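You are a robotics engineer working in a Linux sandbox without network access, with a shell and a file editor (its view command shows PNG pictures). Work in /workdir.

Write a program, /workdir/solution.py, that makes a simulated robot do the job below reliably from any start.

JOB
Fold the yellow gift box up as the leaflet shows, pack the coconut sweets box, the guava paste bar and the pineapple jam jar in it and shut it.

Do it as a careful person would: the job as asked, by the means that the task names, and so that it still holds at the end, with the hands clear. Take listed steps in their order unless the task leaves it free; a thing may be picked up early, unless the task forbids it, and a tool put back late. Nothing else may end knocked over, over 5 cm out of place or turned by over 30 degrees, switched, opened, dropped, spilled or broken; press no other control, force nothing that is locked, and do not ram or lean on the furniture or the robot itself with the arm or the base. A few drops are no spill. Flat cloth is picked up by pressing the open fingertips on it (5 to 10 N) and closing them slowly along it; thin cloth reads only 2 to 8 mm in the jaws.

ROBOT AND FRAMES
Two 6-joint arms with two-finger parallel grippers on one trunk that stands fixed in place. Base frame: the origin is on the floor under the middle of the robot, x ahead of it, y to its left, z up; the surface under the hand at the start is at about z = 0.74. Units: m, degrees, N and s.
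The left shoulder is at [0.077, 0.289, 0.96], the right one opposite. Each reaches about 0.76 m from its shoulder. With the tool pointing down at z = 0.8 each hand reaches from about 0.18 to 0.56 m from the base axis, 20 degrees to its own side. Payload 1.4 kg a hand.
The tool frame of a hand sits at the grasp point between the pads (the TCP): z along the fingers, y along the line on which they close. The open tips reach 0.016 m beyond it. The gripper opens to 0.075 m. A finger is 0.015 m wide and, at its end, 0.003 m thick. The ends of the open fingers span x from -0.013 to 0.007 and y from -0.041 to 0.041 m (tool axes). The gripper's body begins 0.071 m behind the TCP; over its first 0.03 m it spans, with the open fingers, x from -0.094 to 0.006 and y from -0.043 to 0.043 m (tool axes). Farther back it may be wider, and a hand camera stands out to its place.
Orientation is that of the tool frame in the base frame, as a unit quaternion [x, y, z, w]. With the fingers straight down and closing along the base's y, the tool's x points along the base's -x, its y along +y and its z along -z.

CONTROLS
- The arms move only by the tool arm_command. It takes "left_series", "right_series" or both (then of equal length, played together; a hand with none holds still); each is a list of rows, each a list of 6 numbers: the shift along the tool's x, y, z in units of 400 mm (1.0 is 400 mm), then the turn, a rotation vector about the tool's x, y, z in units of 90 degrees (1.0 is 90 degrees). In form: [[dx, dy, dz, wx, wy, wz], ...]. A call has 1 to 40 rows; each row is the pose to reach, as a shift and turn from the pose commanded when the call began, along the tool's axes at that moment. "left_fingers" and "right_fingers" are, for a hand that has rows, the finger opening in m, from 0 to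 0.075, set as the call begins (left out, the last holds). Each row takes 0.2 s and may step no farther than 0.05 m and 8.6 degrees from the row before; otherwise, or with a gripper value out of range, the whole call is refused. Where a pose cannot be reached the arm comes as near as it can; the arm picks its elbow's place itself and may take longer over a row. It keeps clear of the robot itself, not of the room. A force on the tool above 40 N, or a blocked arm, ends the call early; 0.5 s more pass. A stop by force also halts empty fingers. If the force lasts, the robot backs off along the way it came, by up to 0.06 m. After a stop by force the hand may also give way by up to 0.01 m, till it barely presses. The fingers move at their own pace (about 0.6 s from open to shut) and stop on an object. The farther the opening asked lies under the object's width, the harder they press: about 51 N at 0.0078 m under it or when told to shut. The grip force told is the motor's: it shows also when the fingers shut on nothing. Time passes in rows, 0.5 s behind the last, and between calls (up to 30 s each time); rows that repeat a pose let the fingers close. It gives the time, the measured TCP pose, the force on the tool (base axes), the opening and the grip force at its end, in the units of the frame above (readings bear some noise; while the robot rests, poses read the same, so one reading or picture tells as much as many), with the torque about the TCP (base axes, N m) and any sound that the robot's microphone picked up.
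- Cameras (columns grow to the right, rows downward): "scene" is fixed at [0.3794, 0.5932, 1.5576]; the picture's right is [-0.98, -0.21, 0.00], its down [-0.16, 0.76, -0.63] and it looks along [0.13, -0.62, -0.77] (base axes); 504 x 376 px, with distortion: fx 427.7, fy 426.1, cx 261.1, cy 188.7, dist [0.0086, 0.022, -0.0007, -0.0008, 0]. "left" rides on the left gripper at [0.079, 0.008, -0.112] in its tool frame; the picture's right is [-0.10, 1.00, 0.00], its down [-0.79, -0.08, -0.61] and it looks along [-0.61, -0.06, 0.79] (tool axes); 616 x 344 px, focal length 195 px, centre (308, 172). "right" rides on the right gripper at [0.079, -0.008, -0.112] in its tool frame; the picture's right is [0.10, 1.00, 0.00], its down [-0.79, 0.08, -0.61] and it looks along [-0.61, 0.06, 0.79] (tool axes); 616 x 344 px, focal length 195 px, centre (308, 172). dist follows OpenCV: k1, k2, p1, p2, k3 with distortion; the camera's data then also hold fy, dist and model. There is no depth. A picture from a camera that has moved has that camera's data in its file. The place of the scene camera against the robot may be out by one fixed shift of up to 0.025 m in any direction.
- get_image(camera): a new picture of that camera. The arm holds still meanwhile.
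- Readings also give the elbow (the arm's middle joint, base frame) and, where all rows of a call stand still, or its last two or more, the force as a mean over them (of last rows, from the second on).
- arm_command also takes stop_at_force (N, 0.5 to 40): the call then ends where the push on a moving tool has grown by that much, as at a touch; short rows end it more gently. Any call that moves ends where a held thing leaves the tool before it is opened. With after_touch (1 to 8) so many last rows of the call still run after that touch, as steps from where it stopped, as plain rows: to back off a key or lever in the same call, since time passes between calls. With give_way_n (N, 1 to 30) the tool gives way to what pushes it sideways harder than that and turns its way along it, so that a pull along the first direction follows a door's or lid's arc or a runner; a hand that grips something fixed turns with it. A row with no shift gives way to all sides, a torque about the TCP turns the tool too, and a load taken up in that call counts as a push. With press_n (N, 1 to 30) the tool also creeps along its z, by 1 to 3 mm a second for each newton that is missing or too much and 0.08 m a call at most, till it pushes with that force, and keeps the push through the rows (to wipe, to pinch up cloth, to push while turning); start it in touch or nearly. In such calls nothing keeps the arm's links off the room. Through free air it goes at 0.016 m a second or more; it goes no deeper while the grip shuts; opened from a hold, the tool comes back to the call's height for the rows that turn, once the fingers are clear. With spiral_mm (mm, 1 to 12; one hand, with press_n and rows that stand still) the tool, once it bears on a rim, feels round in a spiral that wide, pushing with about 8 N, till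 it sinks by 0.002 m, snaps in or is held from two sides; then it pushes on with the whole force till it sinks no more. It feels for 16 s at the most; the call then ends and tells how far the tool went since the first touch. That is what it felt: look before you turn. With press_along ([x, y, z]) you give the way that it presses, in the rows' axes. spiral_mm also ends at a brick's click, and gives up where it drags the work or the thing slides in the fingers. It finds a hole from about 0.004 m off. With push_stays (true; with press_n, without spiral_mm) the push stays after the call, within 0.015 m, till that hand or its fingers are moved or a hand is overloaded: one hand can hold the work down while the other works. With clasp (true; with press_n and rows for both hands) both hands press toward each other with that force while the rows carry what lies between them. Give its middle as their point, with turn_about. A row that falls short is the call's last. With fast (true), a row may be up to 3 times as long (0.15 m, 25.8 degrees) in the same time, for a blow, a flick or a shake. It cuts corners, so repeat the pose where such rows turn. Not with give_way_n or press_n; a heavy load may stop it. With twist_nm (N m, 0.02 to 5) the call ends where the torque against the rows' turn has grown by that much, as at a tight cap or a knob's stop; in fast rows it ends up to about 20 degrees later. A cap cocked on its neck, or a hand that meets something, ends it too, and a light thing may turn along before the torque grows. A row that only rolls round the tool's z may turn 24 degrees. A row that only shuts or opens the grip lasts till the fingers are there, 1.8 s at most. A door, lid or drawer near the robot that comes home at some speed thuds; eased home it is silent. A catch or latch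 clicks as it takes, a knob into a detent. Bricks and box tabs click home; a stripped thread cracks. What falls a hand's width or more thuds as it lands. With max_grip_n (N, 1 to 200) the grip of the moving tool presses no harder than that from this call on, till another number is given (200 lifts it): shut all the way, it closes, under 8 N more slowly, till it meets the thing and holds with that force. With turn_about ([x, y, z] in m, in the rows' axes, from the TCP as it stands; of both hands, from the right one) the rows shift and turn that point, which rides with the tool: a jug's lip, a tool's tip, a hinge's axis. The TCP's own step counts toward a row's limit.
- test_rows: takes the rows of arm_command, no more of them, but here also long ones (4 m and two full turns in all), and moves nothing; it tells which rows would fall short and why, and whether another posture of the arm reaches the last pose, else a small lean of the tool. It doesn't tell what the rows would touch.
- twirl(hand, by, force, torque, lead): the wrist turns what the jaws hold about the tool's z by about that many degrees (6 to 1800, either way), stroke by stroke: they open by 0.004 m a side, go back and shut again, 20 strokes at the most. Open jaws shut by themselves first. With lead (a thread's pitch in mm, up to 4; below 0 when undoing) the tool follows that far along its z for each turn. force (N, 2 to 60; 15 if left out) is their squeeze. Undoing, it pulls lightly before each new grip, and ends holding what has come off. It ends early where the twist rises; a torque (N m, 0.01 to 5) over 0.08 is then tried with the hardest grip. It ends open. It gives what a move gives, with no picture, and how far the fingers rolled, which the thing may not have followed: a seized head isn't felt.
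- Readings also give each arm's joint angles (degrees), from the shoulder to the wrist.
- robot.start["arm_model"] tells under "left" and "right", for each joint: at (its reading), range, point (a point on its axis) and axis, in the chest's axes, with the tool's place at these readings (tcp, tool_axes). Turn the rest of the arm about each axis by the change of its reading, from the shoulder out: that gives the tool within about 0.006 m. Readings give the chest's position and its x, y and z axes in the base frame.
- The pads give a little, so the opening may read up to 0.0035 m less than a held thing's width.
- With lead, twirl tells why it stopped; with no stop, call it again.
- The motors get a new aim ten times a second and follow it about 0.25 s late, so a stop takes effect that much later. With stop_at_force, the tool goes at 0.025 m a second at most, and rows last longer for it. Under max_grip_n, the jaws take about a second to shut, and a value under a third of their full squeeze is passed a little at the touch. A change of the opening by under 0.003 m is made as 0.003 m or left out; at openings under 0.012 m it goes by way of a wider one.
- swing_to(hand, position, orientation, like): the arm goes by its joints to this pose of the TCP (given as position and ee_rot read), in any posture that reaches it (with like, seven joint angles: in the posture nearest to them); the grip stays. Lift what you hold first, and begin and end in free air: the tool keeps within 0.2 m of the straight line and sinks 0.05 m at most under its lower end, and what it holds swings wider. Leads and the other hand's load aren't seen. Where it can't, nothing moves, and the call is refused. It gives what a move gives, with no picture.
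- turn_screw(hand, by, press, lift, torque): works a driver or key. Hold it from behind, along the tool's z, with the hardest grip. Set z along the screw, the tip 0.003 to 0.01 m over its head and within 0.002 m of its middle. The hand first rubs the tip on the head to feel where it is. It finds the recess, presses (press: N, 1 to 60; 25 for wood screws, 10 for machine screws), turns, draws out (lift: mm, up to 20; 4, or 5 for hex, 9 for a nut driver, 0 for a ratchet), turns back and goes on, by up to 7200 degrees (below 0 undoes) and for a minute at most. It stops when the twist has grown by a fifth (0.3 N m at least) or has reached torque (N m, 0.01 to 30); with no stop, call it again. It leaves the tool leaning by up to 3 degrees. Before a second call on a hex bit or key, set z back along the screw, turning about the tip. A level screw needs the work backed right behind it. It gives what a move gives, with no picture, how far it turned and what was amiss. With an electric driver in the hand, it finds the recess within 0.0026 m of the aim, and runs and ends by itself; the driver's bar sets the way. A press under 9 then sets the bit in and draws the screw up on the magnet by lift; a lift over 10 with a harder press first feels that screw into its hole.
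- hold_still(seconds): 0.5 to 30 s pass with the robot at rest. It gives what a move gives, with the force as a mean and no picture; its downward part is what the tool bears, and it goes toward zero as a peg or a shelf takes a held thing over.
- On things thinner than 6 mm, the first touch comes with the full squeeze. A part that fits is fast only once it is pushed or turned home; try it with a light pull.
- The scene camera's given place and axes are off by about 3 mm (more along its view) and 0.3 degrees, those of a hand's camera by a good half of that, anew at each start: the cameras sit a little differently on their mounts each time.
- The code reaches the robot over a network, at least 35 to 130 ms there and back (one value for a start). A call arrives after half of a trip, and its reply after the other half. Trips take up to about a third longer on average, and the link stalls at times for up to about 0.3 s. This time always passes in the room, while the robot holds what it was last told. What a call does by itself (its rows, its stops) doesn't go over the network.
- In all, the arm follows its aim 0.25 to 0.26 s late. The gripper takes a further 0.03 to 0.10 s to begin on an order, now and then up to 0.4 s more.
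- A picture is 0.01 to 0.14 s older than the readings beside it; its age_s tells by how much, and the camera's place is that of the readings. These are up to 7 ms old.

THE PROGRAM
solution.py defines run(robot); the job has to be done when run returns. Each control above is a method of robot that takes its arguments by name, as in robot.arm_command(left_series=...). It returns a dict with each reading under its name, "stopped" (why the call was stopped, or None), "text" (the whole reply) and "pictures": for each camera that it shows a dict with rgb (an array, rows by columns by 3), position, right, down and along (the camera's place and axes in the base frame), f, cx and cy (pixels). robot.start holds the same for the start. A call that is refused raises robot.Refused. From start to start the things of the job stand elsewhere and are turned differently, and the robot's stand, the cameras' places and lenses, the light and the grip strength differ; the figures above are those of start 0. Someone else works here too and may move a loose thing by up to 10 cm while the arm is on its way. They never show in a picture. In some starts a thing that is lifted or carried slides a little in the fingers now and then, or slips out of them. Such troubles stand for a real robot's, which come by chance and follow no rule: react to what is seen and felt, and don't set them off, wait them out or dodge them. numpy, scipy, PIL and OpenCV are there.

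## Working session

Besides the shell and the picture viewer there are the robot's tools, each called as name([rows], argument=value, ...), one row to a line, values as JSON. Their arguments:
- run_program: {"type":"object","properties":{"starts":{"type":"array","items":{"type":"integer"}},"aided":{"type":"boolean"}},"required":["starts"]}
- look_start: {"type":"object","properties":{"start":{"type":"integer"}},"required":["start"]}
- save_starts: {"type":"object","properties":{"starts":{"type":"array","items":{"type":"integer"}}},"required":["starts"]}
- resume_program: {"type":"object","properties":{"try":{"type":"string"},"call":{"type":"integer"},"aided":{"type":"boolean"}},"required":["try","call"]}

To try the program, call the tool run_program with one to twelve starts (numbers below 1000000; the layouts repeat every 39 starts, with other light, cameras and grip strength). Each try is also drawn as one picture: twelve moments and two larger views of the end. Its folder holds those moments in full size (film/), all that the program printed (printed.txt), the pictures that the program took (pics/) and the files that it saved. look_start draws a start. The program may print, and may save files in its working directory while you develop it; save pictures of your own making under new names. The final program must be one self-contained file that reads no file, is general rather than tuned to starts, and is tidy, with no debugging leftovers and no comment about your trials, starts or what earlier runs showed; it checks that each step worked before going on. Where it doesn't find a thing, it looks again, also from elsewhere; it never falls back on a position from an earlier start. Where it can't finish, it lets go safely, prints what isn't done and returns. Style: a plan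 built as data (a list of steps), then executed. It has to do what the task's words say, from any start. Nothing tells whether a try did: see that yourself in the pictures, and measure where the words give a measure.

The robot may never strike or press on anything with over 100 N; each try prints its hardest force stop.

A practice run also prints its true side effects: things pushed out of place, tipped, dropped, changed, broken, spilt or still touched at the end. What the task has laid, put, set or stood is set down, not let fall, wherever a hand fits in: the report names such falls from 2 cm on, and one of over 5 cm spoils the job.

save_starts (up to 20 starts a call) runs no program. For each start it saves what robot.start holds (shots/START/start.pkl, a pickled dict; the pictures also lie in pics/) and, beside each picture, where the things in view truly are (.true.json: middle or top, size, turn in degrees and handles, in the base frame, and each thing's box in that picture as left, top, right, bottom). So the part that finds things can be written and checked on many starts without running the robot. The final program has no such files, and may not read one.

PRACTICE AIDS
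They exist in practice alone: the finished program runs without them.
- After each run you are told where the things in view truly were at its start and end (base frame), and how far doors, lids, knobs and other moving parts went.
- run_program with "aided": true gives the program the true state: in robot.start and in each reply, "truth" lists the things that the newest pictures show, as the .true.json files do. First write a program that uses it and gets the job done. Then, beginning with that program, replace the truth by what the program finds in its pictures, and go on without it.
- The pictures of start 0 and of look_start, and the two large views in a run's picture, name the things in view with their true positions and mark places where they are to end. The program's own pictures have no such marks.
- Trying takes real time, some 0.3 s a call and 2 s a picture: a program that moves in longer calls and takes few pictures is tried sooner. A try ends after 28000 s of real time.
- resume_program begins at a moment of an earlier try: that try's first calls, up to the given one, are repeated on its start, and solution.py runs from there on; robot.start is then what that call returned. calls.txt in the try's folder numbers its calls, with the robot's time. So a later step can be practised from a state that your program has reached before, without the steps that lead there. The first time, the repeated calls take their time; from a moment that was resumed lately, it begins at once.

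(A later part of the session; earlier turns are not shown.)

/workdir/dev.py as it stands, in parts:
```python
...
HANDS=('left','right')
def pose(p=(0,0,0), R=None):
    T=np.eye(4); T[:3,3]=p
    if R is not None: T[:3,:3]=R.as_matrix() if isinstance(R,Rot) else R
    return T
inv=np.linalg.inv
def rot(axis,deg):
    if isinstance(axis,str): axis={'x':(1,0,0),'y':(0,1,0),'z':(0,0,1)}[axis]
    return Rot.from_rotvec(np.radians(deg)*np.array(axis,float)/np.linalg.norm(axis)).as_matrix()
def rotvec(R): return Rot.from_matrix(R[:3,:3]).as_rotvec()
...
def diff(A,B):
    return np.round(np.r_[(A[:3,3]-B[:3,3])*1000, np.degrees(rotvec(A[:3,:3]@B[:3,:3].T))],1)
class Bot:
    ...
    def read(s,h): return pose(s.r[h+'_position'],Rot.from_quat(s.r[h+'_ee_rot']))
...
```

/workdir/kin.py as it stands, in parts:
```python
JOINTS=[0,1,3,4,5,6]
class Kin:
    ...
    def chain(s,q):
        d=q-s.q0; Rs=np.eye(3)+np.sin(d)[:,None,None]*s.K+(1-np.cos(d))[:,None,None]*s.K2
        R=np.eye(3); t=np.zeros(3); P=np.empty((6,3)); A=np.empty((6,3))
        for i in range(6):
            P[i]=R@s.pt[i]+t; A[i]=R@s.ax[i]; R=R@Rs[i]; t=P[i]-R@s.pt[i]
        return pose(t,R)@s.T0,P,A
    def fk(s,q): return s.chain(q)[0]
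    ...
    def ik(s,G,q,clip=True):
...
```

View /workdir/v/m1.png

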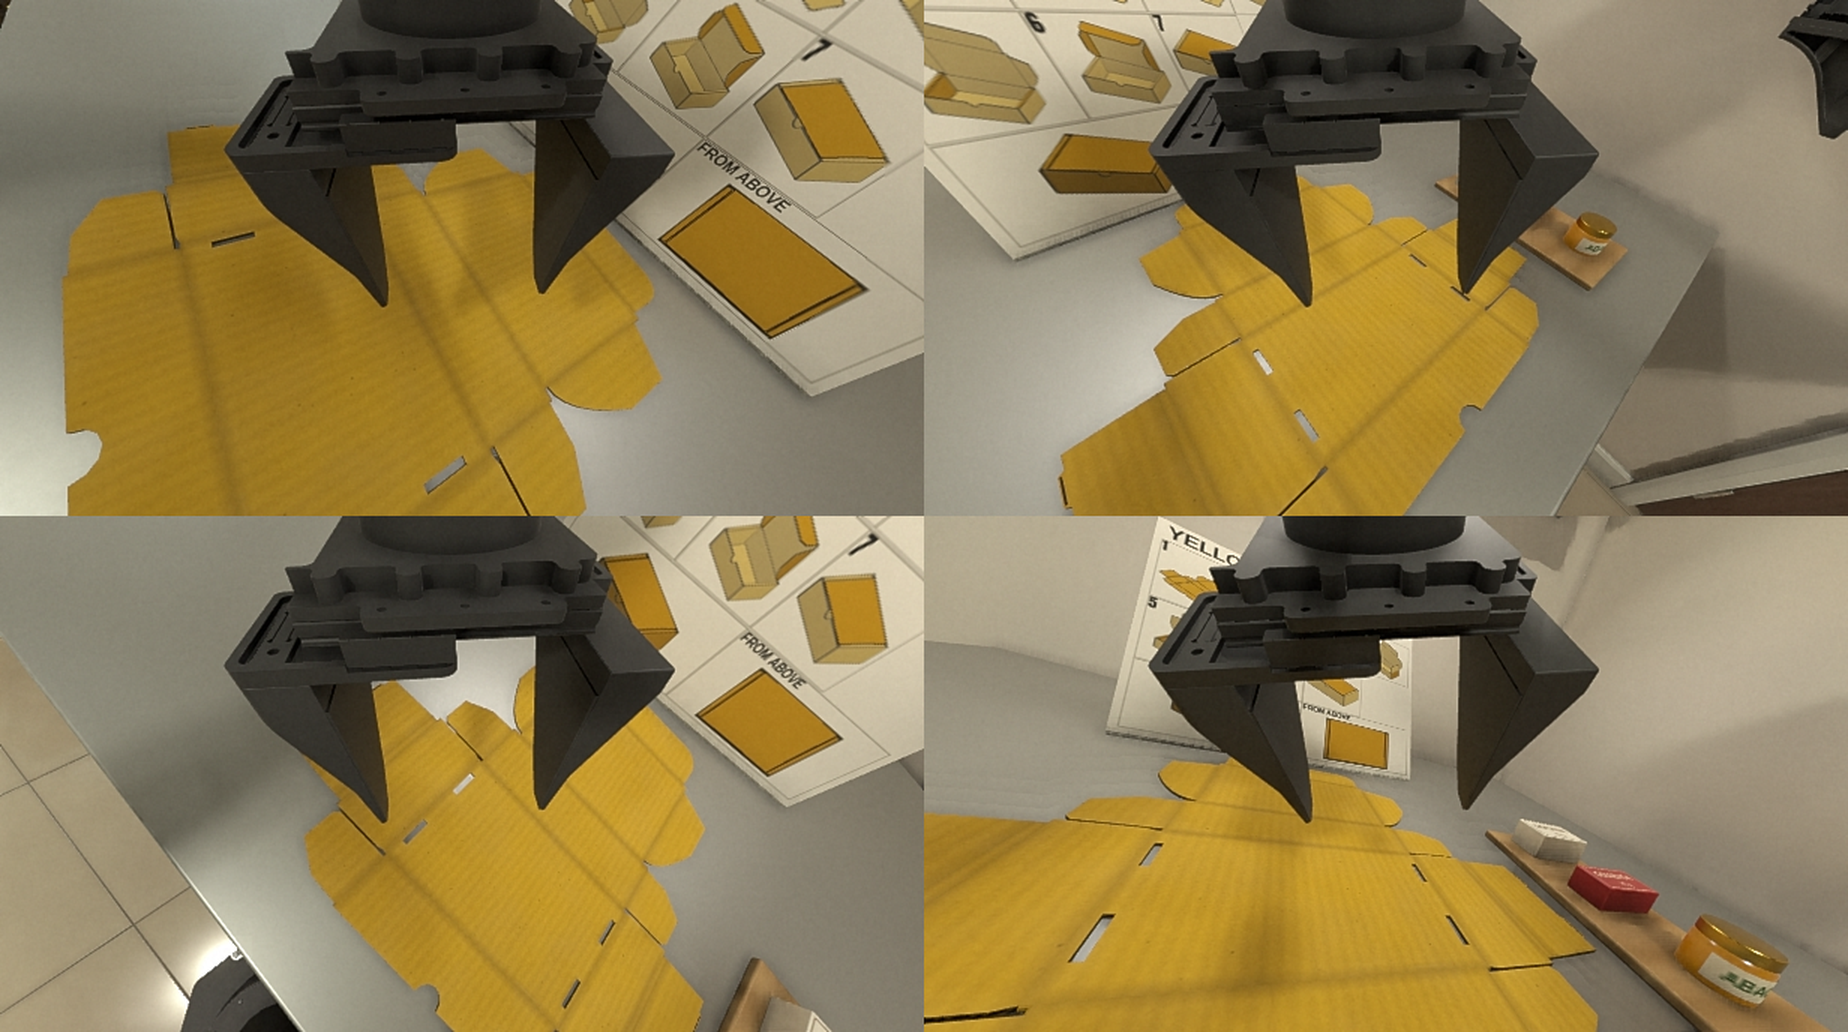

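```bash
cd /workdir; cat > model.py <<'E'
TABLE=0.74; CARD=0.0027
def _mirror(half): return half+[(u,-v) for u,v in half[::-1]]
def _arc(cu,cv,r,a0,a1,n): return [(cu+r*np.cos(a),cv+r*np.sin(a)) for a in np.radians(np.linspace(a0,a1,n))]
_EAR=[(60,95),(104.5,95),(103.5,122),(91,147),(63,147),(60,143.5)]
# name: parent, point on the crease, direction from the crease into the panel, outline (mm)
PANELS={'base':(None,None,None,_mirror([(-56.5,98.2),(56.5,98.2)])),
 'front':('base',(-56.5,0),(-1,0),_mirror([(-56.5,95),(-107,95)]+_arc(-107,0,11,90,15,4))),
 'back':('base',(56.5,0),(1,0),_mirror([(56.5,95),(107.5,95)])),
 'lid':('back',(107.5,0),(1,0),_mirror([(107.5,87.3),(216,87.3)])),
 'tuck':('lid',(216,0),(1,0),_mirror([(216,82.5)]+_arc(238.5,60.5,22,90,0,5)))}
for side,sg in (('L',1),('R',-1)):
    for name,parent,at,pts in (
        ('fear','front',95,[(-u,v) for u,v in _EAR]),('bear','back',95,_EAR),
        ('outer','base',98.2,[(-57,98.2),(57,98.2),(57,149.3),(-57,149.3)]),
        ('top','outer'+side,149.3,[(-54,149.3),(54,149.3),(54,156.2),(-54,156.2)]),
        ('inner','top'+side,156.2,[(-54,156.2),(54,156.2),(51,206),(39.5,206),(39,209),(20,209),(19.5,206),(-19.5,206),(-20,209),(-39,209),(-39.5,206),(-51,206)]),
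        ('wing','lid',87.3,[(109,87.3),(208,87.3),(194.5,129.5),(156,129.5),(135,117),(119,104),(111,94)])):
        PANELS[name+side]=(parent,(0,sg*at),(0,sg),[(u,sg*v) for u,v in pts])
SLOTS=[[(su*17.7,sv*89),(su*41.3,sv*89),(su*41.3,sv*93.6),(su*17.7,sv*93.6)] for su in(1,-1) for sv in(1,-1)]
POLY={n:np.array(p[3])/1000 for n,p in PANELS.items()}
def panel_poses(ang):
    T={'base':np.eye(4)}
    for n,(par,at,out,_) in PANELS.items():
        if par:
            c=np.array([at[0]/1000,at[1]/1000,CARD/2]); R=rot((out[1],-out[0],0),ang.get(n,0.))
            T[n]=T[par]@pose(c-R@c,R)
    return T
def apply(T,P): return np.asarray(P)@T[:3,:3].T+T[:3,3]
def cam_pose(c): return pose(c['position'],Rot.from_matrix(np.array([c['right'],c['down'],c['along']]).T))
def project(c,P):
    z=np.maximum(P[...,2],1e-3); x=P[...,0]/z; y=P[...,1]/z
    if 'dist' in c:
        k1,k2,p1,p2,k3=c['dist']; r2=x*x+y*y; s=1+k1*r2+k2*r2*r2+k3*r2**3
        x,y=x*s+2*p1*x*y+p2*(r2+2*x*x), y*s+p1*(r2+2*y*y)+2*p2*x*y
    return np.stack([c['cx']-.5+c['f']*x, c['cy']-.5+c.get('fy',c['f'])*y],-1)
def twist(x): return pose(x[:3],Rot.from_rotvec(x[3:6]))
E
cat > flat.py <<'E'
from scipy.optimize import least_squares
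from scipy.ndimage import map_coordinates
def flat_outline(step=0.004):
    pts=[];nrm=[]
    def inside(p): return any(cv2.pointPolygonTest((P*1000).astype(np.float32),(float(p[0]*1000),float(p[1]*1000)),False)>=0 for P in POLY.values())
    for P,hole in [(P,0) for P in POLY.values()]+[(np.array(S)/1000,1) for S in SLOTS]:
        sg=np.sign(np.sum(P[:,0]*np.roll(P[:,1],-1)-P[:,1]*np.roll(P[:,0],-1)))*(-1 if hole else 1)
        for a,b in zip(P,np.roll(P,-1,0)):
            L=np.linalg.norm(b-a); n=int(L/step+.5)
            if L<0.004: continue
            o=sg*np.array([b[1]-a[1],a[0]-b[0]])/L
            for s in (np.arange(n)+.5)/n:
                p=a+(b-a)*s
                if hole or not (inside(p+o*.001) or inside(p+o*.005)): pts.append([*p,CARD]);nrm.append([*o,0])
    return np.array(pts),np.array(nrm)
FP,FN=flat_outline()
def yellow(rgb):
    f=rgb.astype(np.float32); return (f[...,0]+f[...,1])/2-f[...,2]
def sample(im,px): return map_coordinates(im,[px[...,1],px[...,0]],order=1,mode='nearest')
def fit_flat(c,X,ranges=(30,20,12,6,3,3)):
    "X: box in camera"
    Y=yellow(c['rgb']); V=c['rgb'].max(-1).astype(np.float32); H,W=Y.shape
    for rng in ranges:
        px=project(c,apply(X,FP)); tn=project(c,apply(X,FP+np.cross([0,0,1],FN)*.001))-px
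        n=np.stack([tn[:,1],-tn[:,0]],1); n/=np.linalg.norm(n,axis=1)[:,None]+1e-9
        n*=np.sign(np.sum(n*(project(c,apply(X,FP+FN*.001))-px),1))[:,None]
        s=np.arange(-rng,rng+.1,.25); Q=px[:,None]+s[None,:,None]*n[:,None]
        g=sample(Y,Q-n[:,None]*.8)-sample(Y,Q+n[:,None]*.8)
        g*=(sample(V,Q+n[:,None]*5)>85)
        k=(g*(1-.5*(s/rng)**2)).argmax(1); i=np.arange(len(k))
        ok=(g[i,k]>25)&(px[:,0]>3)&(px[:,0]<W-4)&(px[:,1]>3)&(px[:,1]<H-4)&(apply(X,FP)[:,2]>.03)
        q=Q[i,k][ok]; nn=n[ok]
        f=lambda x: np.sum((project(c,apply(X@twist(x),FP[ok]))-q)*nn,1)
        r=least_squares(f,np.zeros(6),loss='cauchy',f_scale=rng/6,x_scale=[1,1,1,5,5,5],max_nfev=15)
        X=X@twist(r.x)
    return X,(np.abs(r.fun)<1).sum(),ok.sum(),np.median(np.abs(r.fun))
def true_box(things):
    T={t['name']:t for t in things}; b=T['yellow gift box']
    A=[t['axis'] for n,t in T.items() if 'pivot' in t]
    known={'front wall':(-81.7,0),'back wall':(82,0),'left front ear':(-80.7,119.6),'right front ear':(-80.7,-119.6),'left back ear':(80.7,119.6),'right back ear':(80.7,-119.6),'left inner wall':(0,181.2),'right inner wall':(0,-181.2),'left outer wall':(0,124),'right outer wall':(0,-124),'left wall top':(0,152.8),'right wall top':(0,-152.8)}
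    P=[(0,0)];Q=[b['centre'][:2]]
    for n,p in known.items():
        t=T.get('yellow gift box '+n)
        if t and abs(t['now'])<1: P.append(p);Q.append(t['centre'][:2])
    P=np.array(P)@[1,1j]/1000;Q=np.array(Q)@[1,1j]
    a=np.angle(np.sum((Q-Q.mean())*np.conj(P-P.mean()))) if len(P)>3 else np.radians(b['yaw']+90); t=Q.mean()-P.mean()*np.exp(1j*a)
    return pose([t.real,t.imag,TABLE],rot('z',np.degrees(a)))
E
cat > a3.py <<'E'
for f in ('dev','kin','model','flat'): exec(open(f+'.py').read())
out=[]
S=4000; us=np.arange(0.28,-0.12,-1/S); vs=np.arange(0.22,-0.0,-1/S); V,U=np.meshgrid(vs,us)
acc=np.zeros(U.shape+(3,)); wt=np.zeros(U.shape)
for s in (7,3):
  L=pickle.load(open(f'runs/005_start{s}/log.pkl','rb'))
  B=true_box(L[0]['r']['truth'])
  for e in L:
    if e['kind']!='pic': continue
    c=e['pic']; h=e['cam']; C=cam_pose(c)
    X,n,m,res=fit_flat(c,inv(C)@B)
    Ct=B@inv(X)
    if h=='scene': print(s,h,n,m,round(res,2),diff(Ct,C)); continue
    Tr=pose(e['r'][h+'_position'],Rot.from_quat(e['r'][h+'_ee_rot']))
    Tt=Ct@inv(C)@Tr
    print(s,h,n,m,round(res,2),'tcp',diff(Tt,Tr),'q',np.array(e['r'][h+'_joint angles'])[JOINTS])
    if n>100:
        out.append((s,h,np.radians(e['r'][h+'_joint angles'])[JOINTS],Tr,C,Ct,e['n'],B))
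        for sg in (1,-1):
            Pc=apply(X,np.stack([U,sg*V,0*U+CARD],-1)); px=project(c,Pc).astype(np.float32)
            im=cv2.remap(c['rgb'],px[...,0],px[...,1],cv2.INTER_CUBIC)
            w=(cv2.erode(cv2.morphologyEx((im.max(-1)>80).astype(np.uint8),cv2.MORPH_CLOSE,np.ones((25,25))),np.ones((9,9))))*(Pc[...,2]>.03)*(abs(X[:3,3]@X[:3,2])/np.maximum(Pc[...,2],.1)**3)**2
            acc+=im*w[...,None]; wt+=w
pickle.dump(out,open('calib.pkl','wb'))
o=(acc/(wt[...,None]+1e-9)).clip(0,255).astype(np.uint8)[...,::-1].copy()
cv2.imwrite('v/half_raw.png',o)
for P in list(POLY.values())+[np.array(x)/1000 for x in SLOTS]:
    cv2.polylines(o,[np.int32(np.stack([(0.22-P[:,1])*S,(0.28-P[:,0])*S],1)*16)],True,(255,0,0),1,cv2.LINE_AA,4)
cv2.imwrite('v/half.png',o)
E
python3 a3.py
```

```text
7 scene 144 144 0.24 [ 5.2 -7.2  9.4 -0.4  0.2 -0.3]
7 left 216 230 0.25 tcp [ 2.8  6.1 -3.1  0.1  1.6  2.6] q [17.2 53.7 66.9 45.3 82.3 84.9]
7 left 304 313 0.24 tcp [ 2.2  2.5 -1.3  0.3  1.6  2.8] q [ 21.1  39.3  76.1  58.6  80.5 -13.7]
7 left 289 294 0.24 tcp [3.8 0.6 0.2 0.  1.9 2.2] q [ 0.7 43.6 81.  58.9 63.1 49.3]
7 left 272 279 0.24 tcp [ 2.2  3.6 -3.4 -0.9  2.   1.8] q [ 25.3  23.7 121.   -6.7  84.2  22.9]
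7 left 264 282 0.25 tcp [ 0.9 -0.4  1.   0.   1.6  2.5] q [ 13.3  27.7 101.4  40.1  72.6  -4.7]
7 left 265 271 0.25 tcp [ 1.1  2.5 -3.1 -1.   1.1  2.3] q [ 28.4  32.7  98.4  27.7 105.6 -32.7]
7 left 262 272 0.25 tcp [ 1.8  3.9 -3.4 -0.7  1.3  2. ] q [ 25.   29.9 109.9  12.7  97.7  77.2]
7 left 196 213 0.24 tcp [ 0.4  1.  -2.1 -0.6  1.8  2.2] q [ 17.5  56.5  56.2  47.4  75.4 -18.3]
7 left 265 267 0.25 tcp [-0.3 -0.9 -3.4 -0.8  1.6  2.2] q [ 17.8  40.2  78.3  42.2  86.2 -29.8]
7 left 284 285 0.25 tcp [ 3.8  6.  -2.3  0.   1.4  2.7] q [21.6 40.3 77.3 50.2 84.5 74.3]
7 left 303 314 0.22 tcp [ 0.7 -1.8  0.6 -0.8  2.7  1.8] q [ -0.5  21.9 109.1  32.6  48.  -33.3]
7 left 248 252 0.24 tcp [2.6 1.4 0.8 0.1 2.3 2.4] q [10.9 41.9 79.5 46.4 56.8  0.3]
7 left 259 266 0.25 tcp [-1.4  0.8 -2.6 -0.3  2.2  2.5] q [ 14.5  34.3  94.2  37.3  63.4 -68.7]
7 left 255 264 0.24 tcp [ 2.   2.7 -1.2 -0.3  1.5  2.5] q [19.7 43.3 80.6 38.6 81.8  1.4]
7 right 376 392 0.25 tcp [-0.6  0.3 -1.6 -0.4 -1.2 -0.3] q [ 58.7  65.6  34.5  75.  128.4  69.8]
7 right 299 311 0.25 tcp [-1.5 -0.2 -0.6 -0.9 -0.6 -0.7] q [38.4 49.2 71.  41.1 95.1 45.7]
7 right 281 286 0.24 tcp [-2.  -1.  -0.8 -0.6 -0.  -0.7] q [ 32.2  56.8  50.6  47.8  68.3 -36.2]
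7 right 287 293 0.24 tcp [ 0.1 -2.4 -1.6 -1.   0.1 -1. ] q [31.1 54.3 58.5 42.3 64.7  0.9]
7 right 322 335 0.24 tcp [-2.1 -1.8  0.9 -0.6 -0.1 -1. ] q [ 37.1  28.8 105.3   5.   94.7  25.1]
7 right 272 275 0.24 tcp [ 0.1 -2.4 -1.3 -0.2 -0.6 -0.7] q [ 46.1  70.6  28.1  55.6 109.   18.9]
7 right 291 300 0.24 tcp [-0.8  1.1 -0.7 -1.2 -0.2 -0.8] q [33.7 58.  46.3 55.8 83.5 45.3]
7 right 274 286 0.24 tcp [ 1.8 -3.1 -1.9 -0.8 -0.4 -0.8] q [40.1 48.  79.9 30.4 85.5 61.7]
7 right 227 247 0.24 tcp [-1.4 -0.4 -1.1 -0.8 -0.1 -0.7] q [32.4 74.4 26.9 49.6 68.3 19.4]
7 right 332 340 0.24 tcp [-0.5 -0.9 -1.1 -0.6 -0.6 -0.8] q [ 44.9  49.5  63.2  48.4 109.9  33.1]
7 right 260 266 0.24 tcp [-0.8 -0.9 -1.8 -0.8 -0.5 -0.6] q [40.7 48.7 79.3 22.9 97.3 88.5]
7 right 334 347 0.25 tcp [ 0.1 -2.6  0.6 -0.8 -0.4 -1.2] q [38.  36.9 97.3 19.  91.7 25.3]
7 right 348 356 0.25 tcp [ 0.3 -2.8 -0.4 -0.6 -0.4 -0.8] q [ 43.5  33.3 109.2   2.7  96.6  52.7]
7 right 285 292 0.24 tcp [-2.3  0.3  0.6 -0.6 -0.2 -0.7] q [ 37.5  29.9 109.3   2.2  98.7  56.3]
3 scene 206 207 0.25 [22.5  5.3  9.4 -0.7  0.3 -0.5]
3 left 260 260 0.24 tcp [ 7.6  4.8 -3.9  3.  -0.1  1.9] q [ 30.3  14.8 136.3  -3.6  91.1  85.4]
3 left 256 266 0.24 tcp [ 1.3 -0.  -3.5  3.1  1.   1.8] q [ 16.7  24.5 114.6   9.6  75.8 -40.4]
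3 left 295 305 0.24 tcp [ 6.1  4.9  3.2  3.1 -1.3  0.8] q [ 41.6  32.2  89.1  44.8 112.8  13.4]
3 left 347 356 0.25 tcp [ 8.4  0.8  4.   3.2 -1.9 -0.8] q [ 38.7  46.5  72.1  72.5 115.5  37.8]
3 left 206 219 0.24 tcp [ 2.4  2.1 -7.9  4.   0.3  0.5] q [ 19.   39.3  98.1  34.   76.4 105.6]
3 left 334 344 0.25 tcp [ 6.7  4.3 -0.6  3.5 -1.1 -0.4] q [28.8 46.7 67.  77.7 91.5 54.6]
3 left 242 263 0.24 tcp [-0.1  0.2 -2.1  4.2  0.8  0. ] q [ 15.8  51.1  65.   64.5  65.5 -66.4]
3 left 232 249 0.23 tcp [ 1.3 -0.8 -4.5  3.6  1.  -0.6] q [ 7.  44.8 82.5 60.9 66.3 11.8]
3 left 283 285 0.24 tcp [2.4 3.4 0.7 3.1 0.1 1.8] q [ 26.6  16.7 120.5  15.2 101.8 -36.9]
3 left 228 230 0.24 tcp [ 4.8  4.6  2.6  3.5 -1.1  1.1] q [ 39.9  37.6  94.   35.7 102.7 -30.8]
3 left 302 304 0.24 tcp [ 6.2  4.2 -0.3  3.  -1.1  1.1] q [ 37.8   9.4 131.2  14.3 114.5  78.2]
3 left 207 225 0.26 tcp [ 1.3 -5.7 -7.8  3.5  2.   0.3] q [-2.1 57.4 54.3 63.7 54.9 50.9]
3 left 251 253 0.25 tcp [ 2.8  1.5 -3.9  3.5  0.9  1.6] q [18.  34.2 89.  36.6 83.5 26.5]
3 left 277 280 0.25 tcp [ 6.8  3.8 -2.   3.6 -1.   0.2] q [31.8 50.9 60.  71.9 90.2 67.4]
3 right 325 334 0.25 tcp [ 2.  -0.9 -1.2  0.2 -0.6 -1. ] q [ 63.2  53.4  65.6  43.  125.2 104.7]
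3 right 264 268 0.25 tcp [-0.3  2.3 -2.2 -0.3 -0.1 -1.3] q [ 48.   44.   77.2  28.4 108.2  87.7]
3 right 267 269 0.24 tcp [-0.7  3.4  0.3 -0.2 -0.6 -1.2] q [ 44.   45.2  75.   45.  114.5  76.5]
3 right 329 334 0.24 tcp [ 2.1 -0.2 -1.6  0.  -0.9 -1.1] q [ 58.3  34.8  96.4  39.1 125.1  88.2]
3 right 303 304 0.24 tcp [-2.3  0.7 -0.8 -0.1 -0.3 -1.1] q [ 51.   36.   89.2  27.9 109.3   0.2]
3 right 302 314 0.25 tcp [ 1.1 -0.6 -0.9 -0.2 -0.1 -1.4] q [ 51.2  35.2  95.9  13.2 107.3  70.2]
3 right 204 206 0.24 tcp [-2.8  0.9 -2.6 -0.8  0.2 -1.3] q [41.8 52.7 71.2 24.5 66.3 12.9]
3 right 216 231 0.24 tcp [ 1.8 -0.6 -1.6 -0.6 -0.1 -1.3] q [42.5 57.6 58.8 43.2 84.  68.5]
3 right 265 274 0.25 tcp [-1.8  2.1 -1.1 -0.8  0.2 -1.3] q [35.1 45.8 77.1 35.2 86.2 40.2]
3 right 276 279 0.23 tcp [-0.5 -0.6 -3.  -0.3  0.  -1.2] q [ 50.7  39.4  93.1   8.5 101.2  52. ]
3 right 302 315 0.25 tcp [-0.5  1.5 -1.  -0.6 -0.1 -1.1] q [43.5 41.3 79.  35.8 86.9 67.6]
3 right 275 281 0.24 tcp [ 0.2 -0.6 -2.4 -0.2  0.2 -1.2] q [ 50.5  37.7  94.4   9.3 100.5  59. ]
3 right 271 284 0.25 tcp [-2.2  1.9 -2.  -0.  -0.7 -1.1] q [ 46.9  75.2  22.4  69.2 111.7 -21.9]
3 right 287 304 0.25 tcp [-0.2  1.1 -3.1 -0.8 -0.4 -1. ] q [44.7 55.2 60.3 51.7 87.9 76.8]
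```

View /workdir/v/half.png

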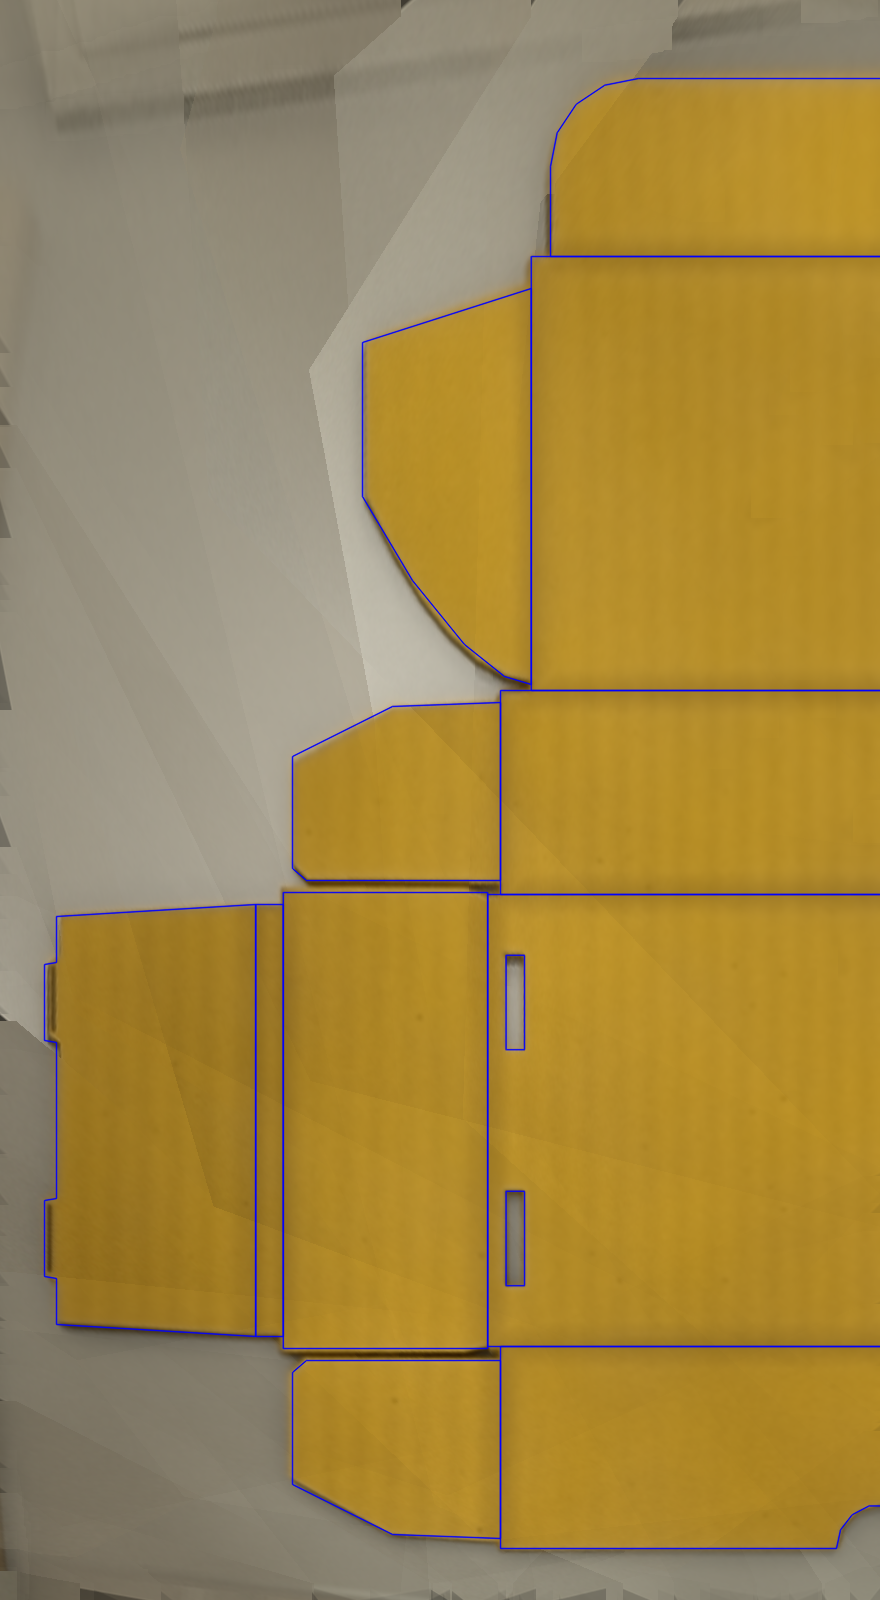

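```bash
cd /workdir; cat > a4.py <<'E'
for f in ('dev','kin','model','flat'): exec(open(f+'.py').read())
D=pickle.load(open('calib.pkl','rb')); np.set_printoptions(precision=2)
for s in (7,3):
  st=pickle.load(open(f'shots/{s}/start.pkl','rb'))
  L=pickle.load(open(f'runs/005_start{s}/log.pkl','rb'))
  for h in HANDS:
    k=Kin(st,h); d=[x for x in D if x[0]==s and x[1]==h]
    qs=[k.ik(x[3],x[2])[0] for x in d]
    print(s,h,'mount',(inv(d[0][3])@d[0][4])[:3,3]*1000,(inv(d[5][3])@d[5][4])[:3,3]*1000)
    sg=[np.sign(k.ik(L[x[6]-1]['cmd'][h],q)[0]-q) for x,q in zip(d,qs)]
    def grav(q):
        T,P,A=k.chain(q); com=[(P[1]+P[2])/2,(P[2]+P[3])/2,(P[3]+P[4])/2,P[5],apply(T,[-.04,0,-.09])]; m=[1.2,1,.4,.4,.7]
        return np.array([sum(mm*np.cross(c-P[j],[0,0,-9.8])@A[j] for i,(c,mm) in enumerate(zip(com,m)) if i+1>=j) for j in range(6)])
    G=[grav(q) for q in qs]
    for mode in ('off','off+mount','off+mount+grav','off+mount+back','all'):
        def f(x,full=False):
            r=[]
            for q,g,ss,(_,_,_,Tr,C,Ct,n,B) in zip(qs,G,sg,d):
                M=inv(Tr)@C@twist(x[6:12]*('mount' in mode or mode=='all'))
                dq=x[:6]+x[12:18]*g*('grav' in mode or mode=='all')+x[18:24]*ss*('back' in mode or mode=='all')
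                A=k.fk(q+dq); Tt=Ct@inv(M)
                r.append(np.r_[(A[:3,3]-Tt[:3,3])*1000,np.degrees(rotvec(A[:3,:3]@Tt[:3,:3].T))*3])
            if full: return np.array(r)/[1,1,1,3,3,3]
            return np.r_[np.ravel(r),x[:6]/.05,x[6:9]/.003,x[9:12]/.005,x[12:18]/.02,x[18:24]/.01]
        x=least_squares(f,np.zeros(24)).x
        print('  ',mode,'rms',f(x,1).std(0),'off',np.degrees(x[:6]),'mnt',x[6:9]*1000,np.degrees(x[9:12]),np.degrees(x[12:18]) if 'grav' in mode else '',np.degrees(x[18:]) if 'back' in mode else '')
E
python3 a4.py
```

```text
7 left mount [  78.62    8.2  -112.78] [  79.67    7.79 -112.42]
   off rms [1.12 2.24 0.75 0.22 0.12 0.19] off [-0.55  1.07 -1.42  1.4  -0.3   2.11] mnt [0. 0. 0.] [0. 0. 0.]  
   off+mount rms [0.99 1.41 0.89 0.19 0.12 0.19] off [-0.55  0.7  -0.98  1.44 -0.32  2.05] mnt [0.15 0.79 2.45] [-0.11  0.03 -0.01]  
   off+mount+grav rms [0.68 1.32 0.84 0.22 0.13 0.19] off [-0.55  0.71 -0.55  1.3  -0.27  2.07] mnt [0.24 0.2  2.94] [-0.12  0.01 -0.03] [-0.   -0.01 -0.11  0.67 -0.08  0.04] 
   off+mount+back rms [0.7  0.89 0.48 0.19 0.08 0.14] off [-0.52  0.87 -1.1   1.35 -0.32  2.09] mnt [0.19 1.02 1.45] [-0.07  0.04  0.  ]  [-0.17 -0.12 -0.05 -0.07 -0.06 -0.03]
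   all rms [0.48 0.75 0.46 0.2  0.13 0.14] off [-0.53  0.27  0.24  1.27 -0.3   2.08] mnt [0.21 0.34 2.02] [-0.08  0.02 -0.02]  
7 right mount [  79.59   -6.92 -112.31] [  79.48   -7.27 -112.14]
   off rms [1.06 1.22 1.18 0.17 0.07 0.15] off [ 0.26 -0.16  0.4  -0.03  1.13  0.64] mnt [0. 0. 0.] [0. 0. 0.]  
   off+mount rms [1.01 1.19 0.97 0.15 0.09 0.15] off [ 0.18  0.18  0.19 -0.11  1.01  0.58] mnt [ 0.58  0.96 -1.56] [-0.13 -0.06 -0.05]  
   off+mount+grav rms [1.06 1.13 0.82 0.15 0.1  0.16] off [ 0.18 -0.66  1.33 -0.14  1.02  0.57] mnt [ 0.52  0.18 -1.01] [-0.14 -0.05 -0.04] [ 0.    0.06 -0.22  0.3   0.1   0.07] 
   off+mount+back rms [0.5  0.63 0.88 0.13 0.1  0.12] off [ 0.12  0.18  0.25 -0.12  0.97  0.56] mnt [ 1.16  1.11 -1.53] [-0.19 -0.04 -0.05]  [-0.16  0.03  0.04  0.   -0.07 -0.05]
   all rms [0.57 0.58 0.68 0.13 0.1  0.12] off [ 0.1  -0.86  1.7  -0.06  1.    0.55] mnt [ 1.25  0.41 -1.24] [-0.2   0.   -0.02]  
3 left mount [  79.93    7.99 -112.76] [  79.97    7.51 -111.77]
   off rms [2.16 2.95 1.11 0.22 0.25 0.18] off [ 0.82  1.45 -2.2   2.    3.63  1.05] mnt [0. 0. 0.] [0. 0. 0.]  
   off+mount rms [2.11 2.35 1.04 0.2  0.25 0.17] off [ 0.84  0.78 -1.71  2.08  3.73  1.05] mnt [-0.75  0.02  3.5 ] [ 0.2  -0.11 -0.06]  
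   off+mount+grav rms [1.37 1.61 0.99 0.24 0.28 0.18] off [ 0.87  0.91 -2.15  2.17  3.76  1.09] mnt [-0.46 -1.01  4.07] [ 0.18 -0.09 -0.06] [ 0.   -0.01 -0.    1.2  -0.96 -0.09] 
   off+mount+back rms [1.44 1.68 0.81 0.13 0.22 0.19] off [ 0.75  1.08 -2.02  2.22  3.75  1.01] mnt [-1.54 -0.01  2.37] [ 0.13 -0.18 -0.11]  [-0.27  0.07  0.35  0.17 -0.04 -0.18]
   all rms [0.76 1.15 0.76 0.17 0.24 0.17] off [ 0.79  0.86 -2.24  2.18  3.74  1.04] mnt [-1.02 -0.69  3.01] [ 0.1  -0.1  -0.06]  
3 right mount [  79.01   -8.2  -112.19] [  79.04   -8.44 -112.45]
   off rms [1.21 1.37 0.93 0.15 0.13 0.11] off [ 0.34  0.27 -0.1   0.13  0.98  1.31] mnt [0. 0. 0.] [0. 0. 0.]  
   off+mount rms [0.99 1.28 0.98 0.14 0.11 0.1 ] off [ 0.27  0.1   0.37 -0.21  0.87  1.23] mnt [1.53 0.43 0.04] [-0.05 -0.09 -0.1 ]  
   off+mount+grav rms [1.04 1.21 0.86 0.09 0.11 0.11] off [ 0.28 -0.09  1.39 -0.39  0.88  1.25] mnt [ 1.28 -0.15  0.55] [-0.11 -0.06 -0.06] [-0.    0.02 -0.22  0.66  0.2   0.06] 
   off+mount+back rms [0.5  0.45 0.66 0.1  0.11 0.13] off [ 0.19  0.34  0.07 -0.18  0.91  1.18] mnt [ 1.13  0.52 -1.19] [ 0.01 -0.07 -0.06]  [-0.18 -0.07 -0.01 -0.03 -0.09 -0.11]
   all rms [0.39 0.49 0.59 0.06 0.11 0.12] off [ 0.2  -0.07  0.96 -0.36  0.9   1.19] mnt [ 0.93 -0.04 -0.73] [-0.04 -0.05 -0.05]  
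```

```bash
cd /workdir
cat > a5.py <<'E'
for f in ('dev','kin'): exec(open(f+'.py').read())
np.set_printoptions(precision=2)
R=[]
for s in (7,3):
  st=pickle.load(open(f'shots/{s}/start.pkl','rb'))
  L=pickle.load(open(f'runs/005_start{s}/log.pkl','rb'))
  for h in HANDS:
    k=Kin(st,h); pq=k.q0; pc=k.q0
    def grav(q):
        T,P,A=k.chain(q); com=[(P[1]+P[2])/2,(P[2]+P[3])/2,(P[3]+P[4])/2,P[5],(T@[-.04,0,-.09,1])[:3]]; m=[1.2,1,.4,.4,.7]
        return np.array([sum(mm*np.cross(c-P[j],[0,0,-9.8])@A[j] for i,(c,mm) in enumerate(zip(com,m)) if i+1>=j) for j in range(6)])
    for e in L:
        if e['kind']=='pic': continue
        r=e['r']; q=np.radians(r[h+'_joint angles'])[JOINTS]; q=k.ik(pose(r[h+'_position'],Rot.from_quat(r[h+'_ee_rot'])),q)[0]
        qc=k.ik(e['cmd'][h],q)[0]
        if np.abs(qc-pc).max()>1e-3: R.append(np.r_[np.degrees(np.r_[qc-q,q-pq,qc-pc]),grav(q),s,h=='left',np.degrees(qc-pq)])
        pq=q;pc=qc
A=np.array(R)
for j in range(6):
    small=np.abs(A[:,12:18]).max(1)<3
    m=(np.abs(A[:,6+j])>.3)&(np.sign(A[:,6+j])==np.sign(A[:,j]))
    sg=np.sign(A[m,6+j]); g=A[m,18+j]
    X=np.stack([sg,sg*np.abs(g),np.ones_like(g),g],1); c=np.linalg.lstsq(X,A[m,j],rcond=None)[0]
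    print(j,'g',g.min().round(2),g.max().round(2),'coef',c,'res',np.std(X@c-A[m,j]).round(2),m.sum())
    if j in(1,2):
        o=np.argsort(A[:,26+j]); 
        print([ (round(A[i,26+j],1),round(A[i,6+j],1),round(A[i,18+j],1)) for i in o if small[i] and A[i,24]==7 and A[i,25]==1].__repr__().replace('np.float64',''))
E
python3 a5.py
```

```text
0 g 0.0 0.0 coef [ 0.31  0.   -0.01  0.  ] res 0.11 232
1 g 5.98 13.51 coef [ 0.77  0.06 -0.45  0.03] res 0.36 126
[((-2.6), (-1.4), (8.0)), ((-2.4), (-1.0), (7.9)), ((-2.3), (-1.0), (8.8)), ((-1.8), (-0.2), (9.3)), ((-1.7), (-0.4), (7.8)), ((-1.7), (-0.1), (9.3)), ((-1.6), (-0.1), (9.3)), ((-1.6), (-0.0), (10.4)), ((-1.5), (-0.0), (10.4)), ((-1.4), (-0.1), (10.5)), ((-1.2), (-0.1), (8.8)), ((-1.0), (-0.1), (10.6)), ((-1.0), (0.0), (10.5)), ((-1.0), (-0.1), (7.9)), ((-0.9), (-0.1), (11.7)), ((-0.8), (0.0), (10.6)), ((-0.7), (0.2), (11.8)), ((-0.6), (-0.2), (11.7)), ((-0.5), (-0.0), (8.5)), ((-0.4), (0.0), (8.8)), ((-0.3), (0.1), (9.3)), ((-0.2), (-0.1), (10.6)), ((-0.2), (0.1), (10.5)), ((-0.2), (-0.1), (9.4)), ((-0.2), (0.1), (8.8)), ((-0.1), (0.2), (10.1)), ((0.1), (0.1), (7.8)), ((0.1), (-0.0), (10.4)), ((0.1), (0.1), (7.9)), ((0.2), (0.1), (9.4)), ((0.2), (0.1), (7.8)), ((0.2), (-0.0), (10.6)), ((0.4), (-0.0), (8.5)), ((0.4), (-0.1), (9.4)), ((0.4), (0.1), (10.6)), ((0.4), (-0.0), (10.6)), ((0.5), (0.1), (10.1)), ((0.7), (-0.1), (12.2)), ((0.7), (-0.0), (8.5)), ((0.8), (-0.0), (10.0)), ((0.9), (0.0), (11.7)), ((1.0), (0.1), (10.4)), ((1.1), (0.1), (10.1)), ((1.1), (0.4), (10.1)), ((1.2), (0.0), (10.6)), ((1.3), (0.2), (9.4)), ((1.5), (0.6), (8.5)), ((1.7), (0.1), (10.5)), ((1.8), (0.6), (7.8)), ((1.9), (1.0), (10.1)), ((2.4), (1.3), (10.1)), ((2.5), (1.2), (12.3)), ((2.5), (1.4), (10.5)), ((2.6), (1.7), (10.1)), ((2.9), (1.7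), (12.2)), ((3.0), (1.6), (12.4))]
2 g 4.19 5.74 coef [ 0.17  0.14 -0.45  0.06] res 0.38 153
[((-2.7), (-1.8), (5.4)), ((-2.1), (-0.8), (5.4)), ((-1.8), (-0.8), (5.0)), ((-1.8), (-0.7), (5.1)), ((-1.5), (-0.7), (5.4)), ((-1.5), (-0.2), (5.3)), ((-1.4), (-0.3), (5.3)), ((-1.3), (-0.1), (5.4)), ((-1.3), (-0.5), (5.1)), ((-1.2), (-0.2), (4.9)), ((-1.1), (-0.6), (5.0)), ((-1.1), (-0.1), (5.0)), ((-0.8), (0.1), (4.8)), ((-0.8), (-0.0), (4.9)), ((-0.7), (-0.3), (5.4)), ((-0.6), (0.1), (5.2)), ((-0.5), (-0.1), (4.9)), ((-0.5), (-0.1), (5.1)), ((-0.4), (-0.1), (5.4)), ((-0.4), (0.0), (4.9)), ((-0.4), (0.1), (4.3)), ((-0.3), (-0.0), (4.9)), ((-0.3), (-0.0), (4.8)), ((-0.3), (-0.0), (5.1)), ((-0.3), (0.0), (4.7)), ((-0.2), (-0.0), (4.8)), ((-0.1), (-0.2), (5.2)), ((-0.1), (-0.0), (5.3)), ((-0.0), (0.0), (5.1)), ((-0.0), (-0.0), (4.9)), ((-0.0), (-0.1), (4.9)), ((0.1), (-0.1), (4.3)), ((0.1), (0.1), (5.0)), ((0.1), (-0.4), (5.3)), ((0.3), (-0.2), (5.0)), ((0.4), (0.0), (4.8)), ((0.4), (-0.2), (4.2)), ((0.4), (-0.3), (4.9)), ((0.5), (0.1), (5.1)), ((0.6), (-0.0), (5.2)), ((0.6), (-0.2), (5.4)), ((0.7), (0.1), (4.8)), ((0.8), (0.2), (4.8)), ((0.9), (0.4), (5.0)), ((0.9), (0.2), (5.2)), ((1.0), (0.0), (5.0)), ((1.0), (0.5), (4.7)), ((1.4), (0.4), (4.8)), ((1.4), (0.5), (5.1)), ((1.6), (1.2), (5.0)), ((1.7), (1.2), (4.8)), ((1.8), (1.2), (4.4)), ((2.0), (1.5), (5.2)), ((2.2), (1.2), (4.9)), ((2.3), (1.5), (5.0)), ((2.4), (1.7), (4.8))]
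3 g -0.4 1.17 coef [ 0.62  0.3   0.07 -0.1 ] res 0.36 180
4 g -0.42 0.42 coef [ 0.6   0.74  0.05 -0.42] res 0.17 189
5 g -0.02 0.01 coef [  0.8  -13.79  -0.06  -2.94] res 0.27 218
```

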